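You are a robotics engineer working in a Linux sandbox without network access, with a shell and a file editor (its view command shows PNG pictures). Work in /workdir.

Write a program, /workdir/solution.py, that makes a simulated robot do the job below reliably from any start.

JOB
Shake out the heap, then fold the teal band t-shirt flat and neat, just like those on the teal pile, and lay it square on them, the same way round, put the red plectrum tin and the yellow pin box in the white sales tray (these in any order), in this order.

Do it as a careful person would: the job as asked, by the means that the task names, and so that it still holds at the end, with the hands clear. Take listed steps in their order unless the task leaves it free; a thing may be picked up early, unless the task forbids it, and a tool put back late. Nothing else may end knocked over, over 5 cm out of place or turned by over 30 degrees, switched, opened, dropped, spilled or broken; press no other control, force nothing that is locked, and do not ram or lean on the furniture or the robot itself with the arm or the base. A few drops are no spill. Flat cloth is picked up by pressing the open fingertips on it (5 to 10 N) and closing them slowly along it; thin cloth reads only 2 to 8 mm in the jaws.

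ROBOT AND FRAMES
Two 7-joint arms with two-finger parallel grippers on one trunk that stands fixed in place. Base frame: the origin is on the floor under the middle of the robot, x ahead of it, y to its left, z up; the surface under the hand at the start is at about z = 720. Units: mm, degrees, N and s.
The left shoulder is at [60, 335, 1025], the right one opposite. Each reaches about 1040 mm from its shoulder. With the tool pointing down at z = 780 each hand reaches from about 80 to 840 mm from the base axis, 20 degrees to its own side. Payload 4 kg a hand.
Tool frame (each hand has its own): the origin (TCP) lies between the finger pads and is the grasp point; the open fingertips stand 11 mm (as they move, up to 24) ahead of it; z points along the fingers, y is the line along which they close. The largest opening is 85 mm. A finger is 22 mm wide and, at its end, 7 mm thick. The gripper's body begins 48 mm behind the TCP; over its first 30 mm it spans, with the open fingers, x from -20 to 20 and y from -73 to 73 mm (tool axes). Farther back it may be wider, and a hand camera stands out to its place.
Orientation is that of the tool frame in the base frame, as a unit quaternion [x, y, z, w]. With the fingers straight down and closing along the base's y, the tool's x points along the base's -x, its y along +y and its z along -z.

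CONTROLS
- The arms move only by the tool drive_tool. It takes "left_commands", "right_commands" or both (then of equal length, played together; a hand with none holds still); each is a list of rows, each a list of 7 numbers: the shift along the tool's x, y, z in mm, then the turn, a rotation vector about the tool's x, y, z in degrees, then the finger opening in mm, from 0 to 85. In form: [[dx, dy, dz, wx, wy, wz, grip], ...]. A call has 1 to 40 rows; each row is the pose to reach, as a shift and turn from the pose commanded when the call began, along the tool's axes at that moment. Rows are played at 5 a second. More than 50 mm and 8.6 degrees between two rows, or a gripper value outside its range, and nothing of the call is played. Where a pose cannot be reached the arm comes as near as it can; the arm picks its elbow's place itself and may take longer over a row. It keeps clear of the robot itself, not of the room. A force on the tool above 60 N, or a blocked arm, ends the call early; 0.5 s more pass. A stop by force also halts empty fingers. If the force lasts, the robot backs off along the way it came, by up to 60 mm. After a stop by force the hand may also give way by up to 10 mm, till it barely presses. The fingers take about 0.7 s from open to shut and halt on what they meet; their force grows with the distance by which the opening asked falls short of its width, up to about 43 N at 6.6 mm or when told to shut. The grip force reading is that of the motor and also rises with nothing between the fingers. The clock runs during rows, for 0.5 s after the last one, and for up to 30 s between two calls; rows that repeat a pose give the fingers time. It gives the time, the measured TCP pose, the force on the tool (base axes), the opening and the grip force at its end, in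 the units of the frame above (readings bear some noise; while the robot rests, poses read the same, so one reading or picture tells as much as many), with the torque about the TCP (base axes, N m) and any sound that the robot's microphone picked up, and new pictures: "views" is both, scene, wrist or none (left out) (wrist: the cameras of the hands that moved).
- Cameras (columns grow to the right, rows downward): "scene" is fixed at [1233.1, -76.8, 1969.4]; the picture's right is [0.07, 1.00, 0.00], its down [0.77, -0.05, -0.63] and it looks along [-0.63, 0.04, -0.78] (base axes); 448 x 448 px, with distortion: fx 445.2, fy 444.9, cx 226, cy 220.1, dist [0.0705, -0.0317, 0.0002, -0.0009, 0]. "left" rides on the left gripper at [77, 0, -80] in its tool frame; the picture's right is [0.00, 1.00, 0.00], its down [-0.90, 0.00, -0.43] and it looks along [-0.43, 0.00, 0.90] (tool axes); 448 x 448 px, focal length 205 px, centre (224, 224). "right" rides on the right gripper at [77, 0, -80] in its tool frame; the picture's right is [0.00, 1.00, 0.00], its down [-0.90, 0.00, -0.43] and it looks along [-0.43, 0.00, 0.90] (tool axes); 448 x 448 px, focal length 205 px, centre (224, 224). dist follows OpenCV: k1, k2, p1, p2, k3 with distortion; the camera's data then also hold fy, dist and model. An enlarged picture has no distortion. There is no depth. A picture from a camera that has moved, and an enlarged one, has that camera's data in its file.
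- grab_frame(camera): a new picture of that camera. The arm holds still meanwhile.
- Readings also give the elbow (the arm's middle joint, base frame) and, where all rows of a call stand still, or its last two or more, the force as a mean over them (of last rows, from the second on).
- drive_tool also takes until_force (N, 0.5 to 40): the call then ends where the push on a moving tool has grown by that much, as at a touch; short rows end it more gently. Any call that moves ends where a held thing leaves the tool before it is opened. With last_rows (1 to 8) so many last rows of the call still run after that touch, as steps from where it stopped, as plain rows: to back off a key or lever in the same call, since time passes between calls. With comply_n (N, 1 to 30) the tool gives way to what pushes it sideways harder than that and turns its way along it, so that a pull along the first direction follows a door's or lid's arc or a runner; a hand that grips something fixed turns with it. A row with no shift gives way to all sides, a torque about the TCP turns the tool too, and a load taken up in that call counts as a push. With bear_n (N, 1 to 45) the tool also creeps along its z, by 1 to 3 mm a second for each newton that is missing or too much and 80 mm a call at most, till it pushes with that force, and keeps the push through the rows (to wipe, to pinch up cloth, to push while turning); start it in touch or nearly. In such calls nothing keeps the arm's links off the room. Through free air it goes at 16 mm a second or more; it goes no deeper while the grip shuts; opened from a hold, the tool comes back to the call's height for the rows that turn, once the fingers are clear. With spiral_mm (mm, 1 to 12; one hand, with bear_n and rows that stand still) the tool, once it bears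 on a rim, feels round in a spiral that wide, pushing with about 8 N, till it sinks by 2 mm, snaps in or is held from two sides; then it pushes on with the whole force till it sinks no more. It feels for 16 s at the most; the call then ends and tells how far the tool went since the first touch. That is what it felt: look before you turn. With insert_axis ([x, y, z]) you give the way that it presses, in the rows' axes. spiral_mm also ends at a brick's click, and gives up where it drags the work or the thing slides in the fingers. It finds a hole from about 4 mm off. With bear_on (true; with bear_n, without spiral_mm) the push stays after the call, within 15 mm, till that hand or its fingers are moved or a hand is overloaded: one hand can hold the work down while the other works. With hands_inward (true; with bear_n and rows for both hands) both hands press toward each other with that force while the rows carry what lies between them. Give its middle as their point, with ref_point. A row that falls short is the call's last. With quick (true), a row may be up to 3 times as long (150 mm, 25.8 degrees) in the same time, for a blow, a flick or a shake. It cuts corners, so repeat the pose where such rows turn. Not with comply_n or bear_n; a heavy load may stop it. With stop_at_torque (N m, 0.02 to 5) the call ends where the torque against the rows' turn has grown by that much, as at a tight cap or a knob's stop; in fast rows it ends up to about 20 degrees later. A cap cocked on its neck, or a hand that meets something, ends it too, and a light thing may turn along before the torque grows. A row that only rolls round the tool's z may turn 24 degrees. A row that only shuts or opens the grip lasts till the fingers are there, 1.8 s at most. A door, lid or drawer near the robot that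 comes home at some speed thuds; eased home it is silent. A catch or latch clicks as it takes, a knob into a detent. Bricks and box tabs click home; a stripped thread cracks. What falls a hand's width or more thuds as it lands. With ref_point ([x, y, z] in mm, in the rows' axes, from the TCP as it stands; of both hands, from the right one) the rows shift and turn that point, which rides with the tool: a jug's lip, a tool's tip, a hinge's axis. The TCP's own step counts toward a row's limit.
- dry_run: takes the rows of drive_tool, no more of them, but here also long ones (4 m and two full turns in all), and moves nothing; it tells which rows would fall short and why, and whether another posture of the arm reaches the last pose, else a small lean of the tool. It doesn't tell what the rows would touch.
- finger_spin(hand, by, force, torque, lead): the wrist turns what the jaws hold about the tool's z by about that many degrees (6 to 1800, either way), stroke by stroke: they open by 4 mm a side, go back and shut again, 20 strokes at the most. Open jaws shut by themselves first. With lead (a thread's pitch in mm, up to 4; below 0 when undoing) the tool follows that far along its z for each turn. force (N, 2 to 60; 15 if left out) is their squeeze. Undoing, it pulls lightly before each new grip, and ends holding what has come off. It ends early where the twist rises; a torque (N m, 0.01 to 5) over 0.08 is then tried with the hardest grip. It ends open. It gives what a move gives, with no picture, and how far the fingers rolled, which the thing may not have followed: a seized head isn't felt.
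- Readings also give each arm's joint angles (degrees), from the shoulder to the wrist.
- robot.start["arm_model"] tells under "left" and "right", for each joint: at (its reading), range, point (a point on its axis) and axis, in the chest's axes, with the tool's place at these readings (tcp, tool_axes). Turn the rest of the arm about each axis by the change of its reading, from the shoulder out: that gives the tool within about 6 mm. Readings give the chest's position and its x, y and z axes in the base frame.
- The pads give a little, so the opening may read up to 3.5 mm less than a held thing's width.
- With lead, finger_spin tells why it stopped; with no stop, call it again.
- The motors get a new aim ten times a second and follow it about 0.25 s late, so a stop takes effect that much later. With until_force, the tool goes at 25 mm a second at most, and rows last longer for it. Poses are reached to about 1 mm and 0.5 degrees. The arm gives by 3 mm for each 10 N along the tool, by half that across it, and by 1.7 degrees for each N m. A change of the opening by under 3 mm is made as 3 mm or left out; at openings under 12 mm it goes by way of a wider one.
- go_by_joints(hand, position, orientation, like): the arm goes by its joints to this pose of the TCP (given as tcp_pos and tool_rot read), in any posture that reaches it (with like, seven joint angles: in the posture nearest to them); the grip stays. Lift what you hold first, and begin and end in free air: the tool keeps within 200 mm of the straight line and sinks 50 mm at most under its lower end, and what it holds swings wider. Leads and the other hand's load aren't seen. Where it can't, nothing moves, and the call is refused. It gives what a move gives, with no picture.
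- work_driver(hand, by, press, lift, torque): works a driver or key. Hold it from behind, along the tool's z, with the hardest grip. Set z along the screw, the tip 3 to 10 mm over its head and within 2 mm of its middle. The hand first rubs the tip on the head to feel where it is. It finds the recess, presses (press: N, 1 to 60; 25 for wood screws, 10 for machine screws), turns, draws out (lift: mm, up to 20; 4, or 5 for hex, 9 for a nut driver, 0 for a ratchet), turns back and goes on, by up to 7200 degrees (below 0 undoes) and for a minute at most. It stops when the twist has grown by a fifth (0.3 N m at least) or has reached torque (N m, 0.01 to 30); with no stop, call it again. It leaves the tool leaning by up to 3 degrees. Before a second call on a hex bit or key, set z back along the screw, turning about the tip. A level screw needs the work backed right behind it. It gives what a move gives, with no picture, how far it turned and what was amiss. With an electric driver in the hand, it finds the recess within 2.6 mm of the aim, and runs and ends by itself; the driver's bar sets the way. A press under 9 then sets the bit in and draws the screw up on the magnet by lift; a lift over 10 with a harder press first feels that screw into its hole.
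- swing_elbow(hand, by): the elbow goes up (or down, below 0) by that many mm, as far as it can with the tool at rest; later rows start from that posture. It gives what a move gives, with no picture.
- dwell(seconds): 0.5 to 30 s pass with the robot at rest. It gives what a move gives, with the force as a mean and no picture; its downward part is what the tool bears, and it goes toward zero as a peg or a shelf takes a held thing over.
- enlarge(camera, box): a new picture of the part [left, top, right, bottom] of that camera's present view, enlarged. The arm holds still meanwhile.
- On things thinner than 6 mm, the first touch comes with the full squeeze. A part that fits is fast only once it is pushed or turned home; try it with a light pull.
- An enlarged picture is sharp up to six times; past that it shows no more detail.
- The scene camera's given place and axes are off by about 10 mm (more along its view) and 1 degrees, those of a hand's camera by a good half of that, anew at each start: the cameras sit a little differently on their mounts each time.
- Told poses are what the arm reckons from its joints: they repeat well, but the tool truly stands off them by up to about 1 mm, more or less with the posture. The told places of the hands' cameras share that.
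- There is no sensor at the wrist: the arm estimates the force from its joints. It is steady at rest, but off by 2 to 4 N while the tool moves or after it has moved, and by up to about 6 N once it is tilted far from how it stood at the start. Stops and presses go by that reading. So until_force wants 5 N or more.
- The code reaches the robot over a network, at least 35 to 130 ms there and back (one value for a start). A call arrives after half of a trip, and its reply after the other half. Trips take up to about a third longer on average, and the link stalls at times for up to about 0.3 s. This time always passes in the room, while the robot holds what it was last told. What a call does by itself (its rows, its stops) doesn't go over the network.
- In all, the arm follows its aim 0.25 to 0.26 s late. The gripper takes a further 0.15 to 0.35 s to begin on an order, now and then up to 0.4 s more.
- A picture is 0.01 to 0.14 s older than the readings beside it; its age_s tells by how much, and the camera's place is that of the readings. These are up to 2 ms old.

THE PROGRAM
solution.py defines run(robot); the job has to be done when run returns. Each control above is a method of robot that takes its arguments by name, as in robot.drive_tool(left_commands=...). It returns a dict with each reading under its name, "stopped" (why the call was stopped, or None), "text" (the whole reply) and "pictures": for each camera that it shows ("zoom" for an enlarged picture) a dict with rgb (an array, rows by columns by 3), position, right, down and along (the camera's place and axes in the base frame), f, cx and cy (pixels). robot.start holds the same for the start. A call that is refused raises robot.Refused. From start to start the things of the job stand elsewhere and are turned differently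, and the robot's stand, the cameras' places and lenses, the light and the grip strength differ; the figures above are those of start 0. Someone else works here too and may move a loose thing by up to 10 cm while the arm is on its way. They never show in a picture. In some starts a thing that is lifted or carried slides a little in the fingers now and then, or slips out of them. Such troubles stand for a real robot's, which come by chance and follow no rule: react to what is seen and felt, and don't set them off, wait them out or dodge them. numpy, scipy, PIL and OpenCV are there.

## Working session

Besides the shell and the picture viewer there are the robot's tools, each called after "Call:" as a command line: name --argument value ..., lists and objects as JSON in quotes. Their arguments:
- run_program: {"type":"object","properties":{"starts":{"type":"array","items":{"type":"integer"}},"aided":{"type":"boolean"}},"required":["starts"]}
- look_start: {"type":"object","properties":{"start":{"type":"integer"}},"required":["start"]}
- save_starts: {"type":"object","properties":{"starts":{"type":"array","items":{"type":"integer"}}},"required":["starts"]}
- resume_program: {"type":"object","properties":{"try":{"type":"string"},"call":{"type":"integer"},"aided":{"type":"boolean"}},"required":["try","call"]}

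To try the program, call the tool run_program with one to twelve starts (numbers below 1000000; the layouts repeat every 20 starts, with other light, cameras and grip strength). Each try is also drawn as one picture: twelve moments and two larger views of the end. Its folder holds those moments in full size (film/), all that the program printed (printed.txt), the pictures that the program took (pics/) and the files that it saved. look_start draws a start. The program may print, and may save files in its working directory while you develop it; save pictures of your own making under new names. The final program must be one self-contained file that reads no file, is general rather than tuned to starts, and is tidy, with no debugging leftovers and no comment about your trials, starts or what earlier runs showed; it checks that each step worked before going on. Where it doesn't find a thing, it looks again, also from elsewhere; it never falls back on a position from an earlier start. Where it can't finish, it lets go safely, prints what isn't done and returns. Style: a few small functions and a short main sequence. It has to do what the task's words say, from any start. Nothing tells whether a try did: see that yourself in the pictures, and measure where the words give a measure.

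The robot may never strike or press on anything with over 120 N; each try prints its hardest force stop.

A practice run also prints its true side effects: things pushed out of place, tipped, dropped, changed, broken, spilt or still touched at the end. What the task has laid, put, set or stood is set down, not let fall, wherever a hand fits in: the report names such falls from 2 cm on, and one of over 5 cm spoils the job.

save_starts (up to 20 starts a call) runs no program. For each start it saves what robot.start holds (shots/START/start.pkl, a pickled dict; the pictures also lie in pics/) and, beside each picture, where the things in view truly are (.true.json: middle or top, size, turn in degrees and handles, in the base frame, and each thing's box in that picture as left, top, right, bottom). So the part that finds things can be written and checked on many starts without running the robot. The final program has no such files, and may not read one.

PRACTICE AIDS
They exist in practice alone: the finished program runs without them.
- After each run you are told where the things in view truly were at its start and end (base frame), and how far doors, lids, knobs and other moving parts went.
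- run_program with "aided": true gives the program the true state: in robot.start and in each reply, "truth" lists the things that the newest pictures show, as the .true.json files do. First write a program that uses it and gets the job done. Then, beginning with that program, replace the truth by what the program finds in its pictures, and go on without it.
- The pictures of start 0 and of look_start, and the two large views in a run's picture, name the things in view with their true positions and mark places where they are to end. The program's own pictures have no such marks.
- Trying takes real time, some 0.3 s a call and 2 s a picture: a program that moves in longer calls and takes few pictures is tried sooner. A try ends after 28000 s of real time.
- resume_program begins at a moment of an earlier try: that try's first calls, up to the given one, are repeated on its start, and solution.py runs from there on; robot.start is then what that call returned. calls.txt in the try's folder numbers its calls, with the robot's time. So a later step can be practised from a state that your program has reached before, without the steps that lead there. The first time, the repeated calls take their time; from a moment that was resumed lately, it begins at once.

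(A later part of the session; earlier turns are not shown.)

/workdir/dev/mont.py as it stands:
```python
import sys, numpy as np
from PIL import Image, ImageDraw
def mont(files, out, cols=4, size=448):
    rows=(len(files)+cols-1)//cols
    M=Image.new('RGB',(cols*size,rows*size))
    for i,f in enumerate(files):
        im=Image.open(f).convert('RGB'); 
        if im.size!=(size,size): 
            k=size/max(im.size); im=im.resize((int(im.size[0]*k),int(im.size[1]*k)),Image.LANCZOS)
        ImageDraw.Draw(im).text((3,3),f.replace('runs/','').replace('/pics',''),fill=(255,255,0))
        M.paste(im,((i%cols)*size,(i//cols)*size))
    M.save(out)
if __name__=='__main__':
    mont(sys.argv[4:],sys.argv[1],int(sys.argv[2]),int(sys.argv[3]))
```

Call:
run_program --starts '[0,1,2,3,5,7,9,13,15,16,18,19]' --aided true

```text
start 0: the program ran to its end; ended at 42 s after 39 calls; force stops 0; side effects: none; picture: runs/006_start0/film.png
truly, at the start (base frame, mm): teal band t-shirt middle [496.0, 383.0, 751.0], its own corners (two of the hem, then the upper outer ends) [[521.0, 320.0, 722.0], [497.0, 374.0, 721.0], [577.0, 446.0, 721.0], [444.0, 307.0, 721.0]], the middle of its top edge [472.0, 482.0, 722.0], 20% lying open; red plectrum tin middle [440.0, -403.0, 758.0], turned -90.0 degrees; tray top [446.0, -507.0, 752.0], turned -90.0 degrees; yellow pin box middle [443.0, -335.0, 759.0], turned -90.0 degrees; folded teal t-shirt middle [610.0, -447.0, 800.0], turned -90.0 degrees; folded teal t-shirt middle [617.0, -441.0, 779.0], turned -89.0 degrees; folded teal t-shirt middle [610.0, -450.0, 758.0], turned -92.0 degrees; black merch board middle [564.0, -446.0, 734.0], turned -90.0 degrees; white sales tray middle [446.0, -507.0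, 756.0], turned -90.0 degrees; blue lead plug middle [670.0, 247.0, 727.0], turned -178.0 degrees; blue lead plug middle [740.0, 247.0, 727.0], turned -1.0 degrees; blue jack lead middle [706.0, 400.0, 724.0]; red lead plug middle [820.0, 247.0, 727.0], turned -1.0 degrees
truly, at the end (base frame, mm): teal band t-shirt middle [496.0, 383.0, 751.0], its own corners (two of the hem, then the upper outer ends) [[521.0, 320.0, 722.0], [497.0, 374.0, 721.0], [577.0, 446.0, 721.0], [444.0, 307.0, 721.0]], the middle of its top edge [472.0, 482.0, 722.0], 20% lying open; red plectrum tin middle [440.0, -403.0, 758.0], turned -90.0 degrees; tray top [446.0, -507.0, 752.0], turned -90.0 degrees; yellow pin box middle [443.0, -335.0, 759.0], turned -90.0 degrees; folded teal t-shirt middle [610.0, -447.0, 800.0], turned -90.0 degrees; folded teal t-shirt middle [617.0, -441.0, 779.0], turned -89.0 degrees; folded teal t-shirt middle [610.0, -450.0, 758.0], turned -92.0 degrees; black merch board middle [564.0, -446.0, 734.0], turned -90.0 degrees; blue lead plug middle [670.0, 247.0, 727.0], turned -178.0 degrees; blue lead plug middle [740.0, 247.0, 727.0], turned -1.0 degrees; blue jack lead middle [706.0, 400.0, 724.0]; white sales tray middle [446.0, -507.0, 756.0], turned -90.0 degrees

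start 1: the program ran to its end; ended at 41 s after 39 calls; force stops 0; side effects: none; picture: runs/006_start1/film.png
truly, at the start (base frame, mm): teal band t-shirt middle [663.0, 411.0, 751.0], its own corners (two of the hem, then the upper outer ends) [[666.0, 343.0, 722.0], [661.0, 401.0, 721.0], [761.0, 446.0, 721.0], [589.0, 356.0, 721.0]], the middle of its top edge [671.0, 511.0, 722.0], 20% lying open; red plectrum tin middle [644.0, -385.0, 758.0], turned -101.0 degrees; tray top [632.0, -489.0, 752.0], turned -101.0 degrees; yellow pin box middle [659.0, -319.0, 759.0], turned -101.0 degrees; white sales tray middle [632.0, -489.0, 756.0], turned -101.0 degrees; folded teal t-shirt middle [804.0, -458.0, 800.0], turned -100.0 degrees; black merch board middle [759.0, -449.0, 734.0], turned -101.0 degrees; folded teal t-shirt middle [809.0, -462.0, 779.0], turned -99.0 degrees; folded teal t-shirt middle [802.0, -466.0, 758.0], turned -102.0 degrees
truly, at the end (base frame, mm): teal band t-shirt middle [663.0, 411.0, 751.0], its own corners (two of the hem, then the upper outer ends) [[666.0, 343.0, 722.0], [661.0, 401.0, 721.0], [761.0, 446.0, 721.0], [589.0, 356.0, 721.0]], the middle of its top edge [671.0, 511.0, 722.0], 20% lying open; red plectrum tin middle [644.0, -385.0, 758.0], turned -101.0 degrees; tray top [632.0, -489.0, 752.0], turned -101.0 degrees; yellow pin box middle [659.0, -319.0, 759.0], turned -101.0 degrees; blue lead plug middle [820.0, 297.0, 727.0], turned -178.0 degrees; folded teal t-shirt middle [804.0, -458.0, 800.0], turned -100.0 degrees; folded teal t-shirt middle [809.0, -462.0, 779.0], turned -99.0 degrees; blue jack lead middle [856.0, 450.0, 724.0]; blue lead plug middle [890.0, 297.0, 727.0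], turned -1.0 degrees; black merch board middle [759.0, -449.0, 734.0], turned -101.0 degrees; folded teal t-shirt middle [802.0, -466.0, 758.0], turned -102.0 degrees

start 2: the program ran to its end; ended at 43 s after 39 calls; force stops 0; side effects: none; picture: runs/006_start2/film.png
truly, at the start (base frame, mm): teal band t-shirt middle [577.0, 356.0, 751.0], its own corners (two of the hem, then the upper outer ends) [[584.0, 289.0, 722.0], [576.0, 347.0, 721.0], [673.0, 397.0, 721.0], [506.0, 297.0, 721.0]], the middle of its top edge [579.0, 457.0, 722.0], 21% lying open; red plectrum tin middle [591.0, -409.0, 758.0], turned -100.0 degrees; tray top [580.0, -512.0, 752.0], turned -100.0 degrees; yellow pin box middle [605.0, -342.0, 759.0], turned -100.0 degrees; white sales tray middle [580.0, -512.0, 756.0], turned -100.0 degrees; blue lead plug middle [770.0, 247.0, 727.0], turned -178.0 degrees; folded teal t-shirt middle [751.0, -479.0, 800.0], turned -99.0 degrees; black merch board middle [707.0, -471.0, 734.0], turned -100.0 degrees
truly, at the end (base frame, mm): teal band t-shirt middle [577.0, 356.0, 751.0], its own corners (two of the hem, then the upper outer ends) [[584.0, 289.0, 722.0], [576.0, 347.0, 721.0], [673.0, 397.0, 721.0], [506.0, 297.0, 721.0]], the middle of its top edge [579.0, 457.0, 722.0], 21% lying open; red plectrum tin middle [591.0, -409.0, 758.0], turned -100.0 degrees; tray top [580.0, -512.0, 752.0], turned -100.0 degrees; yellow pin box middle [605.0, -342.0, 759.0], turned -100.0 degrees; folded teal t-shirt middle [751.0, -479.0, 800.0], turned -99.0 degrees; folded teal t-shirt middle [757.0, -482.0, 779.0], turned -98.0 degrees; black merch board middle [707.0, -471.0, 734.0], turned -100.0 degrees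; folded teal t-shirt middle [750.0, -487.0, 758.0], turned -101.0 degrees; blue lead plug middle [770.0, 247.0, 727.0], turned -178.0 degrees; white sales tray middle [580.0, -512.0, 756.0], turned -100.0 degrees; blue lead plug middle [840.0, 247.0, 727.0], turned -1.0 degrees; blue jack lead middle [806.0, 400.0, 724.0]

start 3: the program ran to its end; ended at 43 s after 39 calls; force stops 0; side effects: none; picture: runs/006_start3/film.png
truly, at the start (base frame, mm): teal band t-shirt middle [465.0, 482.0, 751.0], its own corners (two of the hem, then the upper outer ends) [[467.0, 414.0, 722.0], [463.0, 473.0, 722.0], [564.0, 515.0, 721.0], [390.0, 428.0, 721.0]], the middle of its top edge [475.0, 582.0, 722.0], 20% lying open; red plectrum tin middle [491.0, -306.0, 758.0], turned -100.0 degrees; tray top [480.0, -409.0, 752.0], turned -100.0 degrees; yellow pin box middle [505.0, -239.0, 759.0], turned -100.0 degrees; blue lead plug middle [670.0, 347.0, 727.0], turned -178.0 degrees; folded teal t-shirt middle [651.0, -377.0, 800.0], turned -100.0 degrees; white sales tray middle [480.0, -409.0, 756.0], turned -100.0 degrees; blue lead plug middle [740.0, 347.0, 727.0], turned -1.0 degrees; folded teal t-shirt middle [657.0, -380.0, 779.0], turned -99.0 degrees; black merch board middle [607.0, -368.0, 734.0], turned -100.0 degrees; folded teal t-shirt middle [650.0, -385.0, 758.0], turned -101.0 degrees
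truly, at the end (base frame, mm): teal band t-shirt middle [465.0, 482.0, 751.0], its own corners (two of the hem, then the upper outer ends) [[467.0, 414.0, 722.0], [463.0, 473.0, 722.0], [564.0, 515.0, 721.0], [390.0, 428.0, 721.0]], the middle of its top edge [475.0, 582.0, 722.0], 20% lying open; red plectrum tin middle [491.0, -306.0, 758.0], turned -100.0 degrees; tray top [480.0, -409.0, 752.0], turned -100.0 degrees; yellow pin box middle [505.0, -239.0, 759.0], turned -100.0 degrees; folded teal t-shirt middle [651.0, -377.0, 800.0], turned -100.0 degrees; folded teal t-shirt middle [657.0, -380.0, 779.0], turned -99.0 degrees; black merch board middle [607.0, -368.0, 734.0], turned -100.0 degrees; blue lead plug middle [670.0, 347.0, 727.0], turned -178.0 degrees; folded teal t-shirt middle [650.0, -385.0, 758.0], turned -101.0 degrees; blue jack lead middle [706.0, 500.0, 724.0]; white sales tray middle [480.0, -409.0, 756.0], turned -100.0 degrees; blue lead plug middle [740.0, 347.0, 727.0], turned -1.0 degrees

start 5: the program ran to its end; ended at 43 s after 39 calls; force stops 0; side effects: none; picture: runs/006_start5/film.png
truly, at the start (base frame, mm): teal band t-shirt middle [669.0, 402.0, 751.0], its own corners (two of the hem, then the upper outer ends) [[669.0, 334.0, 722.0], [667.0, 393.0, 721.0], [768.0, 433.0, 721.0], [593.0, 350.0, 721.0]], the middle of its top edge [681.0, 502.0, 722.0], 21% lying open; red plectrum tin middle [672.0, -451.0, 758.0], turned -93.0 degrees; tray top [674.0, -555.0, 752.0], turned -93.0 degrees; yellow pin box middle [678.0, -383.0, 759.0], turned -93.0 degrees; white sales tray middle [674.0, -555.0, 756.0], turned -93.0 degrees
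truly, at the end (base frame, mm): teal band t-shirt middle [669.0, 402.0, 751.0], its own corners (two of the hem, then the upper outer ends) [[669.0, 334.0, 722.0], [667.0, 393.0, 721.0], [768.0, 433.0, 721.0], [593.0, 350.0, 721.0]], the middle of its top edge [681.0, 502.0, 722.0], 21% lying open; red plectrum tin middle [672.0, -451.0, 758.0], turned -93.0 degrees; tray top [674.0, -555.0, 752.0], turned -93.0 degrees; yellow pin box middle [678.0, -383.0, 759.0], turned -93.0 degrees; blue lead plug middle [870.0, 247.0, 727.0], turned -178.0 degrees; blue lead plug middle [940.0, 247.0, 727.0], turned -1.0 degrees; blue jack lead middle [906.0, 400.0, 724.0]; folded teal t-shirt middle [846.0, -498.0, 779.0], turned -91.0 degrees; folded teal t-shirt middle [840.0, -501.0, 800.0], turned -92.0 degrees; red lead plug middle [1020.0, 247.0, 727.0], turned -1.0 degrees; black merch board middle [795.0, -498.0, 734.0], turned -93.0 degrees; folded teal t-shirt middle [840.0, -506.0, 758.0], turned -94.0 degrees

start 7: the program ran to its end; ended at 41 s after 39 calls; force stops 0; side effects: none; picture: runs/006_start7/film.png
truly, at the start (base frame, mm): teal band t-shirt middle [388.0, 468.0, 751.0], its own corners (two of the hem, then the upper outer ends) [[390.0, 400.0, 722.0], [386.0, 459.0, 721.0], [486.0, 501.0, 721.0], [313.0, 414.0, 721.0]], the middle of its top edge [398.0, 568.0, 722.0], 21% lying open; red plectrum tin middle [387.0, -318.0, 758.0], turned -101.0 degrees; tray top [375.0, -422.0, 752.0], turned -101.0 degrees; yellow pin box middle [402.0, -252.0, 759.0], turned -101.0 degrees; folded teal t-shirt middle [546.0, -391.0, 800.0], turned -100.0 degrees; folded teal t-shirt middle [552.0, -395.0, 779.0], turned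 -99.0 degrees; folded teal t-shirt middle [545.0, -399.0, 758.0], turned -102.0 degrees; black merch board middle [502.0, -382.0, 734.0], turned -101.0 degrees; blue lead plug middle [570.0, 347.0, 727.0], turned -178.0 degrees; white sales tray middle [375.0, -422.0, 756.0], turned -101.0 degrees; blue lead plug middle [640.0, 347.0, 727.0], turned -1.0 degrees; red lead plug middle [720.0, 347.0, 727.0], turned -1.0 degrees; red lead plug middle [780.0, 347.0, 727.0], turned -178.0 degrees; blue jack lead middle [606.0, 500.0, 724.0]
truly, at the end (base frame, mm): teal band t-shirt middle [388.0, 468.0, 751.0], its own corners (two of the hem, then the upper outer ends) [[390.0, 400.0, 722.0], [386.0, 459.0, 721.0], [486.0, 501.0, 721.0], [313.0, 414.0, 721.0]], the middle of its top edge [398.0, 568.0, 722.0], 21% lying open; red plectrum tin middle [387.0, -318.0, 758.0], turned -101.0 degrees; tray top [375.0, -422.0, 752.0], turned -101.0 degrees; yellow pin box middle [402.0, -252.0, 759.0], turned -101.0 degrees; folded teal t-shirt middle [546.0, -391.0, 800.0], turned -100.0 degrees; folded teal t-shirt middle [552.0, -395.0, 779.0], turned -99.0 degrees; black merch board middle [502.0, -382.0, 734.0], turned -101.0 degrees; folded teal t-shirt middle [545.0, -399.0, 758.0], turned -102.0 degrees; blue lead plug middle [570.0, 347.0, 727.0], turned -178.0 degrees; white sales tray middle [375.0, -422.0, 756.0], turned -101.0 degrees; blue jack lead middle [606.0, 500.0, 724.0]; blue lead plug middle [640.0, 347.0, 727.0], turned -1.0 degrees

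start 9: the program ran to its end; ended at 46 s after 39 calls; force stops 0; side effects: none; picture: runs/006_start9/film.png
truly, at the start (base frame, mm): teal band t-shirt middle [371.0, 114.0, 751.0], its own corners (two of the hem, then the upper outer ends) [[374.0, 46.0, 722.0], [369.0, 105.0, 721.0], [469.0, 148.0, 721.0], [297.0, 59.0, 721.0]], the middle of its top edge [380.0, 214.0, 722.0], 20% lying open; red plectrum tin middle [378.0, -721.0, 758.0], turned -74.0 degrees; tray top [414.0, -818.0, 752.0], turned -74.0 degrees; yellow pin box middle [361.0, -654.0, 759.0], turned -74.0 degrees; folded teal t-shirt middle [553.0, -714.0, 800.0], turned -73.0 degrees; folded teal t-shirt middle [558.0, -706.0, 779.0], turned -72.0 degrees; blue lead plug middle [570.0, -53.0, 727.0], turned -178.0 degrees; folded teal t-shirt middle [554.0, -712.0, 758.0], turned -75.0 degrees; black merch board middle [509.0, -726.0, 734.0], turned -74.0 degrees; blue lead plug middle [640.0, -53.0, 727.0], turned -1.0 degrees; white sales tray middle [414.0, -818.0, 756.0], turned -74.0 degrees; blue jack lead middle [606.0, 100.0, 724.0]; red lead plug middle [720.0, -53.0, 727.0], turned -1.0 degrees
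truly, at the end (base frame, mm): teal band t-shirt middle [371.0, 114.0, 751.0], its own corners (two of the hem, then the upper outer ends) [[374.0, 46.0, 722.0], [369.0, 105.0, 721.0], [469.0, 148.0, 721.0], [297.0, 59.0, 721.0]], the middle of its top edge [380.0, 214.0, 722.0], 20% lying open; red plectrum tin middle [378.0, -721.0, 758.0], turned -74.0 degrees; tray top [414.0, -818.0, 752.0], turned -74.0 degrees; yellow pin box middle [361.0, -654.0, 759.0], turned -74.0 degrees; folded teal t-shirt middle [553.0, -714.0, 800.0], turned -73.0 degrees; folded teal t-shirt middle [558.0, -706.0, 779.0], turned -72.0 degrees; folded teal t-shirt middle [554.0, -712.0, 758.0], turned -75.0 degrees; black merch board middle [509.0, -726.0, 734.0], turned -74.0 degrees; blue lead plug middle [570.0, -53.0, 727.0], turned -178.0 degrees; blue lead plug middle [640.0, -53.0, 727.0], turned -1.0 degrees; blue jack lead middle [606.0, 100.0, 724.0]

start 13: the program ran to its end; ended at 46 s after 39 calls; force stops 0; side effects: none; picture: runs/006_start13/film.png
truly, at the start (base frame, mm): teal band t-shirt middle [682.0, 372.0, 751.0], its own corners (two of the hem, then the upper outer ends) [[692.0, 304.0, 722.0], [681.0, 362.0, 722.0], [776.0, 417.0, 721.0], [614.0, 309.0, 721.0]], the middle of its top edge [679.0, 473.0, 722.0], 20% lying open; red plectrum tin middle [652.0, -436.0, 758.0], turned -75.0 degrees; tray top [686.0, -535.0, 752.0], turned -75.0 degrees; yellow pin box middle [637.0, -370.0, 759.0], turned -75.0 degrees; white sales tray middle [686.0, -535.0, 756.0], turned -75.0 degrees; folded teal t-shirt middle [828.0, -434.0, 800.0], turned -75.0 degrees; black merch board middle [784.0, -444.0, 734.0], turned -75.0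 degrees; folded teal t-shirt middle [833.0, -425.0, 779.0], turned -74.0 degrees; folded teal t-shirt middle [829.0, -431.0, 758.0], turned -76.0 degrees
truly, at the end (base frame, mm): teal band t-shirt middle [682.0, 372.0, 751.0], its own corners (two of the hem, then the upper outer ends) [[692.0, 304.0, 722.0], [681.0, 362.0, 722.0], [776.0, 417.0, 721.0], [614.0, 309.0, 721.0]], the middle of its top edge [679.0, 473.0, 722.0], 20% lying open; red plectrum tin middle [652.0, -436.0, 758.0], turned -75.0 degrees; tray top [686.0, -535.0, 752.0], turned -75.0 degrees; yellow pin box middle [637.0, -370.0, 759.0], turned -75.0 degrees; folded teal t-shirt middle [828.0, -434.0, 800.0], turned -75.0 degrees; folded teal t-shirt middle [833.0, -425.0, 779.0], turned -74.0 degrees; blue lead plug middle [870.0, 247.0, 727.0], turned -178.0 degrees; folded teal t-shirt middle [829.0, -431.0, 758.0], turned -76.0 degrees; black merch board middle [784.0, -444.0, 734.0], turned -75.0 degrees; blue lead plug middle [940.0, 247.0, 727.0], turned -1.0 degrees; blue jack lead middle [906.0, 400.0, 724.0]

start 15: the program ran to its end; ended at 41 s after 39 calls; force stops 0; side effects: none; picture: runs/006_start15/film.png
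truly, at the start (base frame, mm): teal band t-shirt middle [452.0, 539.0, 751.0], its own corners (two of the hem, then the upper outer ends) [[463.0, 472.0, 722.0], [451.0, 530.0, 722.0], [545.0, 586.0, 721.0], [385.0, 476.0, 721.0]], the middle of its top edge [448.0, 640.0, 722.0], 21% lying open; red plectrum tin middle [399.0, -284.0, 758.0], turned -89.0 degrees; tray top [407.0, -388.0, 752.0], turned -89.0 degrees; yellow pin box middle [401.0, -216.0, 759.0], turned -89.0 degrees; folded teal t-shirt middle [570.0, -325.0, 800.0], turned -89.0 degrees; folded teal t-shirt middle [577.0, -318.0, 779.0], turned -88.0 degrees; folded teal t-shirt middle [570.0, -327.0, 758.0], turned -91.0 degrees; black merch board middle [524.0, -324.0, 734.0], turned -89.0 degrees; blue lead plug middle [620.0, 397.0, 727.0], turned -178.0 degrees; white sales tray middle [407.0, -388.0, 756.0], turned -89.0 degrees; blue lead plug middle [690.0, 397.0, 727.0], turned -1.0 degrees; red lead plug middle [770.0, 397.0, 727.0], turned -1.0 degrees
truly, at the end (base frame, mm): teal band t-shirt middle [452.0, 539.0, 751.0], its own corners (two of the hem, then the upper outer ends) [[463.0, 472.0, 722.0], [451.0, 530.0, 722.0], [545.0, 586.0, 721.0], [385.0, 476.0, 721.0]], the middle of its top edge [448.0, 640.0, 722.0], 21% lying open; red plectrum tin middle [399.0, -284.0, 758.0], turned -89.0 degrees; tray top [407.0, -388.0, 752.0], turned -89.0 degrees; yellow pin box middle [401.0, -216.0, 759.0], turned -89.0 degrees; folded teal t-shirt middle [570.0, -325.0, 800.0], turned -89.0 degrees; folded teal t-shirt middle [577.0, -318.0, 779.0], turned -88.0 degrees; folded teal t-shirt middle [570.0, -327.0, 758.0], turned -91.0 degrees; black merch board middle [524.0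, -324.0, 734.0], turned -89.0 degrees; blue lead plug middle [620.0, 397.0, 727.0], turned -178.0 degrees; blue jack lead middle [656.0, 550.0, 724.0]; white sales tray middle [407.0, -388.0, 756.0], turned -89.0 degrees

start 16: the program ran to its end; ended at 44 s after 39 calls; force stops 0; side effects: none; picture: runs/006_start16/film.png
truly, at the start (base frame, mm): teal band t-shirt middle [641.0, -167.0, 751.0], its own corners (two of the hem, then the upper outer ends) [[592.0, -214.0, 722.0], [633.0, -171.0, 722.0], [732.0, -217.0, 721.0], [550.0, -148.0, 721.0]], the middle of its top edge [722.0, -106.0, 722.0], 20% lying open; red plectrum tin middle [33.0, -784.0, 758.0], turned -126.0 degrees; tray top [-22.0, -872.0, 752.0], turned -126.0 degrees; yellow pin box middle [75.0, -730.0, 759.0], turned -126.0 degrees; folded teal t-shirt middle [146.0, -918.0, 800.0], turned -126.0 degrees; folded teal t-shirt middle [158.0, -914.0, 779.0], turned -124.0 degrees; white sales tray middle [-22.0, -872.0, 756.0], turned -126.0 degrees; folded teal t-shirt middle [150.0, -916.0, 758.0], turned -127.0 degrees; black merch board middle [110.0, -891.0, 734.0], turned -126.0 degrees
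truly, at the end (base frame, mm): teal band t-shirt middle [641.0, -167.0, 751.0], its own corners (two of the hem, then the upper outer ends) [[592.0, -214.0, 722.0], [633.0, -171.0, 722.0], [732.0, -217.0, 721.0], [550.0, -148.0, 721.0]], the middle of its top edge [722.0, -106.0, 722.0], 20% lying open; red plectrum tin middle [33.0, -784.0, 758.0], turned -126.0 degrees; tray top [-22.0, -872.0, 752.0], turned -126.0 degrees; yellow pin box middle [75.0, -730.0, 759.0], turned -126.0 degrees; folded teal t-shirt middle [146.0, -918.0, 800.0], turned -126.0 degrees; folded teal t-shirt middle [158.0, -914.0, 779.0], turned -124.0 degrees; folded teal t-shirt middle [150.0, -916.0, 758.0], turned -127.0 degrees; black merch board middle [110.0, -891.0, 734.0], turned -126.0 degrees; blue lead plug middle [648.0, -441.0, 727.0], turned 137.0 degrees; blue lead plug middle [698.0, -490.0, 727.0], turned -46.0 degrees

start 18: the program ran to its end; ended at 42 s after 39 calls; force stops 0; side effects: none; picture: runs/006_start18/film.png
truly, at the start (base frame, mm): teal band t-shirt middle [327.0, 638.0, 751.0], its own corners (two of the hem, then the upper outer ends) [[326.0, 571.0, 722.0], [325.0, 629.0, 721.0], [427.0, 667.0, 721.0], [250.0, 588.0, 721.0]], the middle of its top edge [342.0, 738.0, 722.0], 20% lying open; red plectrum tin middle [308.0, -187.0, 758.0], turned -96.0 degrees; tray top [304.0, -292.0, 752.0], turned -96.0 degrees; yellow pin box middle [318.0, -120.0, 759.0], turned -96.0 degrees; folded teal t-shirt middle [473.0, -248.0, 800.0], turned -96.0 degrees; folded teal t-shirt middle [478.0, -248.0, 779.0], turned -95.0 degrees; folded teal t-shirt middle [472.0, -256.0, 758.0], turned -98.0 degrees; black merch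 board middle [428.0, -243.0, 734.0], turned -96.0 degrees; blue lead plug middle [520.0, 497.0, 727.0], turned -178.0 degrees; white sales tray middle [304.0, -292.0, 756.0], turned -96.0 degrees; blue lead plug middle [590.0, 497.0, 727.0], turned -1.0 degrees; blue jack lead middle [556.0, 650.0, 724.0]; red lead plug middle [670.0, 497.0, 727.0], turned -1.0 degrees
truly, at the end (base frame, mm): teal band t-shirt middle [327.0, 638.0, 751.0], its own corners (two of the hem, then the upper outer ends) [[326.0, 571.0, 722.0], [325.0, 629.0, 721.0], [427.0, 667.0, 721.0], [250.0, 588.0, 721.0]], the middle of its top edge [342.0, 738.0, 722.0], 20% lying open; red plectrum tin middle [308.0, -187.0, 758.0], turned -96.0 degrees; tray top [304.0, -292.0, 752.0], turned -96.0 degrees; yellow pin box middle [318.0, -120.0, 759.0], turned -96.0 degrees; folded teal t-shirt middle [473.0, -248.0, 800.0], turned -96.0 degrees; folded teal t-shirt middle [478.0, -248.0, 779.0], turned -95.0 degrees; black merch board middle [428.0, -243.0, 734.0], turned -96.0 degrees; folded teal t-shirt middle [472.0, -256.0, 758.0], turned -98.0 degrees; blue lead plug middle [520.0, 497.0, 727.0], turned -178.0 degrees; blue jack lead middle [556.0, 650.0, 724.0]

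start 19: the program ran to its end; ended at 42 s after 39 calls; force stops 0; side effects: none; picture: runs/006_start19/film.png
truly, at the start (base frame, mm): teal band t-shirt middle [623.0, 314.0, 751.0], its own corners (two of the hem, then the upper outer ends) [[628.0, 247.0, 722.0], [621.0, 305.0, 721.0], [719.0, 353.0, 721.0], [551.0, 256.0, 721.0]], the middle of its top edge [627.0, 415.0, 722.0], 21% lying open; red plectrum tin middle [612.0, -505.0, 758.0], turned -86.0 degrees; tray top [625.0, -608.0, 752.0], turned -86.0 degrees; yellow pin box middle [610.0, -437.0, 759.0], turned -86.0 degrees
truly, at the end (base frame, mm): teal band t-shirt middle [623.0, 314.0, 751.0], its own corners (two of the hem, then the upper outer ends) [[628.0, 247.0, 722.0], [621.0, 305.0, 721.0], [719.0, 353.0, 721.0], [551.0, 256.0, 721.0]], the middle of its top edge [627.0, 415.0, 722.0], 21% lying open; red plectrum tin middle [612.0, -505.0, 758.0], turned -86.0 degrees; tray top [625.0, -608.0, 752.0], turned -86.0 degrees; yellow pin box middle [610.0, -437.0, 759.0], turned -86.0 degrees; folded teal t-shirt middle [784.0, -537.0, 800.0], turned -86.0 degrees; folded teal t-shirt middle [792.0, -528.0, 779.0], turned -85.0 degrees; folded teal t-shirt middle [787.0, -537.0, 758.0], turned -88.0 degrees; black merch board middle [739.0, -539.0, 734.0], turned -86.0 degrees; blue lead plug middle [820.0, 197.0, 727.0], turned -178.0 degrees; blue lead plug middle [890.0, 197.0, 727.0], turned -1.0 degrees
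```

```bash
cd /workdir; cut -c1-250 runs/006_start0/log.txt | grep -v -E 'grab|enlarge'; for s in 5 16 18; do grep -E '^#(2[3-9]|3[0-9])' runs/006_start$s/log.txt | cut -c1-200 | grep -v 'q=.*q=' | head -4; done; ls runs/006_start0/pics | head -40
```

```text
[487.12195122 362.06829268] [ 613.65008756 -455.18227501]
left [ 485.93195192  381.14082306 1042.08550658] 93.57024822176635 [-0.09532425  1.5277947 ]
right [ 593.66993603 -472.70894492 1082.36628456] -102.27092960189646 [ 2.55341067 -2.25082438]
#1 t=2.1 real=3 n=6 l [485.5, 381.4, 1042.6] F[-0.3, -0.2, -1.6] o=85.2 q=[-19, 18, -18, 86, 7, 76, 86] r [594.6, -472.4, 1082.9] F[-0.8, -2.1, 0.1] o=85.2 q=[-35, 39, -49, 55, 31, 94, 74]
left [ 468.04942084  360.87829338 1042.08550658] 183.57024822176635 [-1.5277947  -0.09532425]
right [ 563.78871852 -444.33723654 1094.65281113] -192.27092960189646 [ 4.04306536 -0.87938218]
#6 t=4.2 real=9 n=5 l [468.2, 360.3, 1041.3] F[0.0, 0.9, -0.9] o=85.2 q=[33, 20, 52, 90, -15, 79, 17] r [563.1, -445.0, 1094.6] F[0.3, -1.7, -2.1] o=85.2 q=[0, 26, 23, 66, -10, 86, 8]
left [ 488.31195052  342.9957623  1042.08550658] 273.57024822176635 [ 0.09532425 -1.5277947 ]
right [ 602.75482304 -430.94008402 1082.36628456] -282.27092960189646 [3.25762836 0.98690117]
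#11 t=6.5 real=14 n=5 l [488.5, 342.8, 1042.1] F[-0.4, -0.1, 0.6] o=85.2 q=[46, 33, 81, 88, -34, 87, -57] r [603.1, -430.3, 1082.1] F[-0.1, -0.8, -1.0] o=85.2 q=[12, 36, 50, 58, -30, 94, -73]
#16 t=9.0 real=21 n=6 l [554.8, 100.9, 1160.6] F[-1.1, -0.9, -1.3] o=85.2 q=[43, 30, 54, 58, -42, 97, -10] r [580.7, -186.4, 1119.3] F[-0.2, 0.2, 0.1] o=85.2 q=[13, 28, 17, 60, -28, 92, 10]
#21 t=11.4 real=27 n=4 l [489.4, 360.4, 1099.6] F[-1.4, 0.1, -0.2] o=85.2 q=[41, 19, 65, 83, -19, 84, 14] r [559.3, -105.4, 775.0] F[-0.4, -1.0, -1.2] o=0.0 q=[35, 50, 20, 85, -21, 49, 1]
#22 t=13.7 real=29 n=9 r [558.9, -105.5, 743.8] F[-0.9, -1.2, 0.7] o=0.0 q=[35, 53, 19, 85, -22, 45, 1] stopped in row 9 (right hand): the force on the tool changed by as much as was asked; the commanded pose now lies on the row's line, as far along 
#23 t=14.8 real=31 n=0 l [489.3, 360.4, 1099.5] F[-1.5, 0.1, -0.1] o=85.2 q=[41, 19, 65, 83, -19, 84, 15] r [559.2, -105.4, 743.8] F[-0.4, -0.8, -0.2] o=0.0 q=[35, 53, 19, 85, -22, 45, 1]
#24 t=16.9 real=34 n=4 r [560.3, -104.6, 755.6] F[0.4, -0.9, 0.5] o=0.0 q=[35, 52, 19, 85, -21, 47, 1]
#25 t=19.3 real=37 n=11 r [559.6, -103.9, 743.7] F[-1.3, -2.1, 1.2] o=0.0 q=[35, 53, 19, 85, -22, 46, 1] stopped in row 9 (right hand): the force on the tool changed by as much as was asked; the commanded pose now lies on the row's line, as far along
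#26 t=20.4 real=39 n=0 l [489.3, 360.4, 1099.5] F[-1.9, 0.1, -0.6] o=85.2 q=[41, 19, 65, 83, -19, 84, 15] r [559.8, -103.8, 743.7] F[-1.0, -1.9, 0.5] o=0.0 q=[35, 53, 19, 85, -22, 45, 1]
#27 t=21.8 real=41 n=4 r [559.6, -106.7, 755.8] F[0.5, -1.1, -0.9] o=20.0 q=[35, 52, 19, 85, -21, 47, 1]
#28 t=24.1 real=43 n=11 r [559.4, -106.2, 743.9] F[-0.1, -0.3, -0.7] o=20.0 q=[35, 53, 19, 85, -21, 46, 1] stopped in row 9 (right hand): the force on the tool changed by as much as was asked; the commanded pose now lies on the row's line, as far alo
#29 t=25.2 real=44 n=0 l [489.3, 360.4, 1099.5] F[-1.7, 0.2, -0.3] o=85.2 q=[41, 19, 65, 83, -19, 84, 15] r [559.6, -106.2, 743.9] F[0.1, -0.3, -0.9] o=20.0 q=[35, 53, 19, 85, -21, 46, 1]
#30 t=26.6 real=46 n=4 r [559.7, -106.3, 755.4] F[-1.2, -0.7, 0.0] o=30.0 q=[35, 52, 19, 85, -21, 46, 1]
#31 t=29.1 real=47 n=11 r [559.8, -105.8, 743.2] F[-1.1, -0.8, 0.3] o=30.0 q=[34, 53, 18, 85, -21, 45, 1] stopped in row 10 (right hand): the force on the tool changed by as much as was asked; the commanded pose now lies on the row's line, as far alo
#32 t=30.1 real=48 n=0 l [489.3, 360.4, 1099.5] F[-1.4, 0.3, -0.3] o=85.2 q=[41, 19, 65, 83, -19, 84, 15] r [559.9, -105.7, 743.3] F[-0.8, -0.7, -0.3] o=30.0 q=[34, 53, 18, 85, -21, 45, 1]
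#33 t=31.5 real=49 n=4 r [559.6, -106.3, 755.7] F[0.0, -1.1, -0.5] o=44.8 q=[35, 52, 19, 85, -21, 46, 1]
#34 t=34.1 real=51 n=11 r [559.6, -106.1, 741.6] F[-1.5, -0.4, 1.1] o=44.8 q=[34, 53, 18, 85, -21, 45, 1] stopped in row 11 (right hand): the force on the tool changed by as much as was asked; the commanded pose now lies on the row's line, as far alo
#35 t=35.3 real=52 n=0 l [489.3, 360.4, 1099.5] F[-1.5, 0.1, -0.4] o=85.2 q=[41, 19, 65, 83, -19, 84, 15] r [559.7, -106.0, 741.6] F[-1.1, -0.5, 0.5] o=44.8 q=[34, 53, 18, 85, -21, 45, 1]
#36 t=36.6 real=53 n=4 r [559.4, -106.3, 756.1] F[0.0, -1.6, -1.2] o=60.0 q=[34, 52, 18, 85, -20, 46, 0]
#37 t=39.6 real=57 n=11 r [559.5, -106.3, 738.7] F[-0.4, -0.3, 1.4] o=60.0 q=[34, 53, 18, 85, -21, 44, 1] stopped in row 11 (right hand): the force on the tool changed by as much as was asked; the commanded pose now lies on the row's line, as far alo
#38 t=40.6 real=57 n=0 l [489.3, 360.4, 1099.5] F[-1.6, 0.1, -0.6] o=85.2 q=[41, 19, 65, 83, -19, 84, 15] r [559.5, -106.3, 738.7] F[-0.4, -0.5, 0.9] o=60.0 q=[34, 53, 18, 86, -21, 44, 1]
#39 t=41.6 real=59 n=2 r [560.1, -104.4, 899.4] F[-0.5, -0.4, -0.5] o=60.0 q=[36, 40, 21, 78, -15, 65, -4]
#24 t=18.9 real=38 n=4 r [782.8, -84.8, 755.7] F[0.2, 1.6, 0.5] o=0.0 q=[14, 76, -22, 29, 23, 67, -16]
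#25 t=21.3 real=42 n=11 r [783.0, -84.7, 745.8] F[-0.2, 1.1, 1.5] o=0.0 q=[14, 77, -22, 29, 23, 66, -16] stopped in row 9 (right hand): the force on the tool changed by as much as was asked; the comma
#27 t=23.7 real=46 n=4 r [783.0, -84.1, 756.1] F[-1.2, 0.8, 0.7] o=20.0 q=[14, 76, -22, 29, 23, 67, -16]
#28 t=26.1 real=49 n=11 r [783.0, -84.9, 746.4] F[-1.6, 1.9, 1.9] o=20.0 q=[14, 77, -22, 29, 23, 66, -16] stopped in row 9 (right hand): the force on the tool changed by as much as was asked; the comm
#24 t=19.3 real=36 n=4 r [313.3, -607.7, 755.4] F[-0.7, -0.2, -1.1] o=0.0 q=[-57, 39, -12, 120, 21, 23, -3]
#25 t=21.6 real=38 n=11 r [313.3, -607.7, 743.9] F[-1.2, -0.6, 1.0] o=0.0 q=[-56, 40, -11, 120, 21, 21, -4] stopped in row 9 (right hand): the force on the tool changed by as much as was asked; the co
#27 t=24.0 real=42 n=4 r [312.1, -608.5, 756.1] F[-0.9, 0.5, -0.6] o=20.0 q=[-58, 39, -13, 120, 20, 24, -2]
#28 t=26.3 real=45 n=11 r [312.5, -608.4, 744.2] F[-0.3, 0.3, 0.0] o=20.0 q=[-57, 41, -12, 120, 21, 22, -3] stopped in row 9 (right hand): the force on the tool changed by as much as was asked; the co
#24 t=18.0 real=32 n=4 r [394.4, 126.2, 756.1] F[1.0, -0.3, -1.6] o=0.0 q=[84, 67, 62, 82, -61, 68, -5]
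#25 t=20.3 real=34 n=11 r [395.0, 126.2, 744.0] F[-0.2, -0.3, 1.4] o=0.0 q=[83, 68, 61, 82, -62, 67, -5] stopped in row 9 (right hand): the force on the tool changed by as much as was asked; the comma
#27 t=22.7 real=36 n=4 r [395.1, 126.3, 756.1] F[-0.3, 0.8, -1.2] o=20.2 q=[83, 66, 62, 82, -61, 68, -5]
#28 t=25.0 real=38 n=11 r [395.5, 126.1, 744.4] F[0.1, 0.4, 1.6] o=20.2 q=[83, 67, 61, 82, -61, 67, -5] stopped in row 9 (right hand): the force on the tool changed by as much as was asked; the comman
000_left.json
000_left.png
000_right.json
000_right.png
000_scene.json
000_scene.png
002_left.json
002_left.png
003_zoom.json
003_zoom.png
004_right.json
004_right.png
005_zoom.json
005_zoom.png
007_left.json
007_left.png
008_zoom.json
008_zoom.png
009_right.json
009_right.png
010_zoom.json
010_zoom.png
013_left.json
013_left.png
014_zoom.json
014_zoom.png
015_right.json
015_right.png
016_zoom.json
016_zoom.png
018_left.json
018_left.png
019_zoom.json
019_zoom.png
020_right.json
020_right.png
021_zoom.json
021_zoom.png
```

```bash
cd /workdir; ls -l --time-style=full-iso runs/006_*/log.txt runs/005_*/log.txt | awk '{print $7,$9}'; for f in runs/005_*/log.txt; do grep -o 'real=[0-9]*' $f | tail -1; done; python3 dev/mont.py v/b.png 6 250 $(for s in 0 5 9 16 18 2; do for k in 007_left 009_right 010_zoom 018_left 020_right 021_zoom; do echo runs/006_start$s/pics/$k.png; done; done)
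```

```text
22:01:35.396253603 runs/005_start0/log.txt
22:00:18.922392482 runs/005_start10/log.txt
22:00:38.988825099 runs/005_start11/log.txt
21:53:50.219258776 runs/005_start12/log.txt
22:01:17.792681632 runs/005_start6/log.txt
22:01:21.860940596 runs/005_start8/log.txt
22:22:16.946810461 runs/006_start0/log.txt
22:20:34.676771402 runs/006_start1/log.txt
22:20:39.236771198 runs/006_start13/log.txt
22:21:33.728768750 runs/006_start15/log.txt
22:20:36.036771341 runs/006_start16/log.txt
22:22:08.060767209 runs/006_start18/log.txt
22:21:34.814478576 runs/006_start19/log.txt
22:20:32.568771497 runs/006_start2/log.txt
22:20:33.412771459 runs/006_start3/log.txt
22:20:37.016771297 runs/006_start5/log.txt
22:22:27.313536358 runs/006_start7/log.txt
22:21:41.016854704 runs/006_start9/log.txt
real=795
real=748
real=769
real=293
real=807
real=809Traceback (most recent call last):
  File "/workdir/dev/mont.py", line 14, in <module>
    mont(sys.argv[4:],sys.argv[1],int(sys.argv[2]),int(sys.argv[3]))
    ~~~~^^^^^^^^^^^^^^^^^^^^^^^^^^^^^^^^^^^^^^^^^^^^^^^^^^^^^^^^^^^^
  File "/workdir/dev/mont.py", line 7, in mont
    im=Image.open(f).convert('RGB');
       ~~~~~~~~~~^^^
    fp = builtins.open(filename, "rb")
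FileNotFoundError: [Errno 2] No such file or directory: 'runs/006_start5/pics/007_left.png'
```

View /workdir/v/b.png

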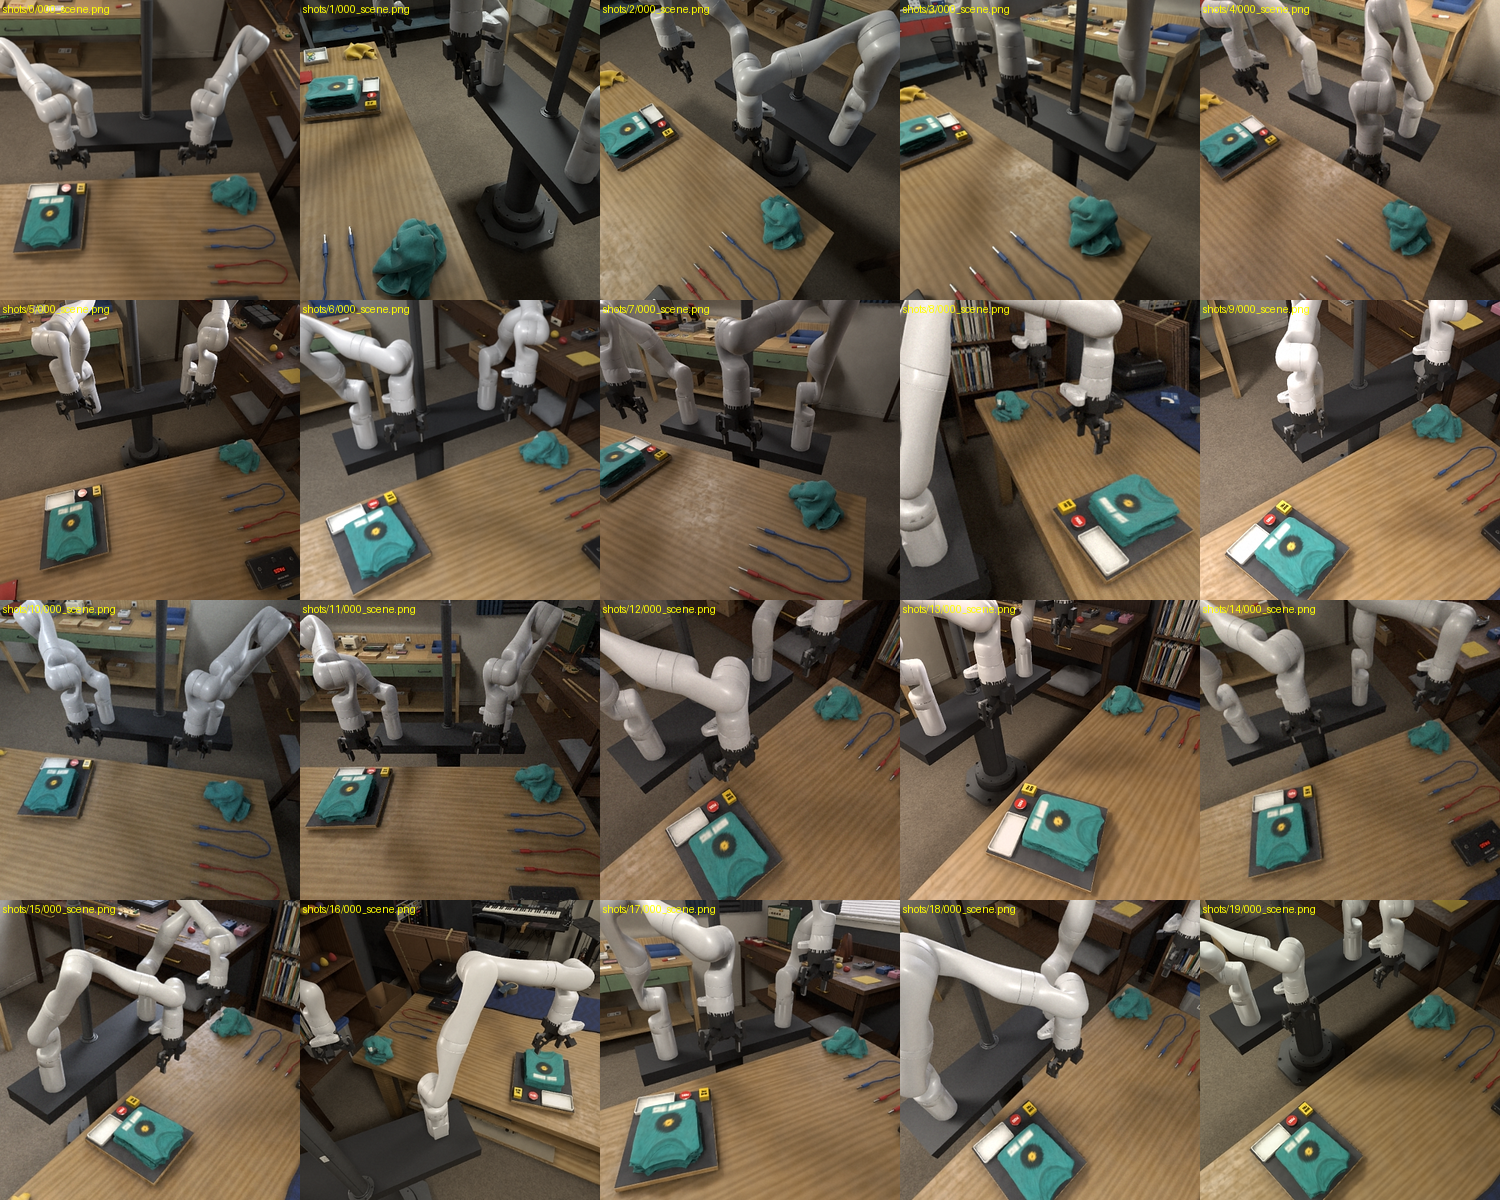

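```bash
cd /workdir; cat > dev/pm.py <<'EOF'
import sys, pickle, numpy as np, cv2
out, cols, size = sys.argv[1], int(sys.argv[2]), int(sys.argv[3]); ims = []
for f in sys.argv[4:]:
    try: im = cv2.resize(pickle.load(open(f, 'rb'))[0]['rgb'], (size, size), interpolation=cv2.INTER_AREA)
    except FileNotFoundError: im = np.zeros((size, size, 3), 'u1')
    cv2.putText(im, f.replace('runs/', '').replace('.pkl', ''), (3, 12), 0, .4, (255, 255, 0), 1); ims.append(im)
while len(ims) % cols: ims.append(np.zeros_like(ims[0]))
cv2.imwrite(out, np.vstack([np.hstack(ims[i:i + cols]) for i in range(0, len(ims), cols)])[..., ::-1])
EOF
python3 dev/pm.py v/b.png 6 250 $(for s in 0 5 9 16 18 2; do for k in 007 009 010 017 019 020; do echo runs/006_start$s/pic$k.pkl; done; done)
```

```text
(no output)
```

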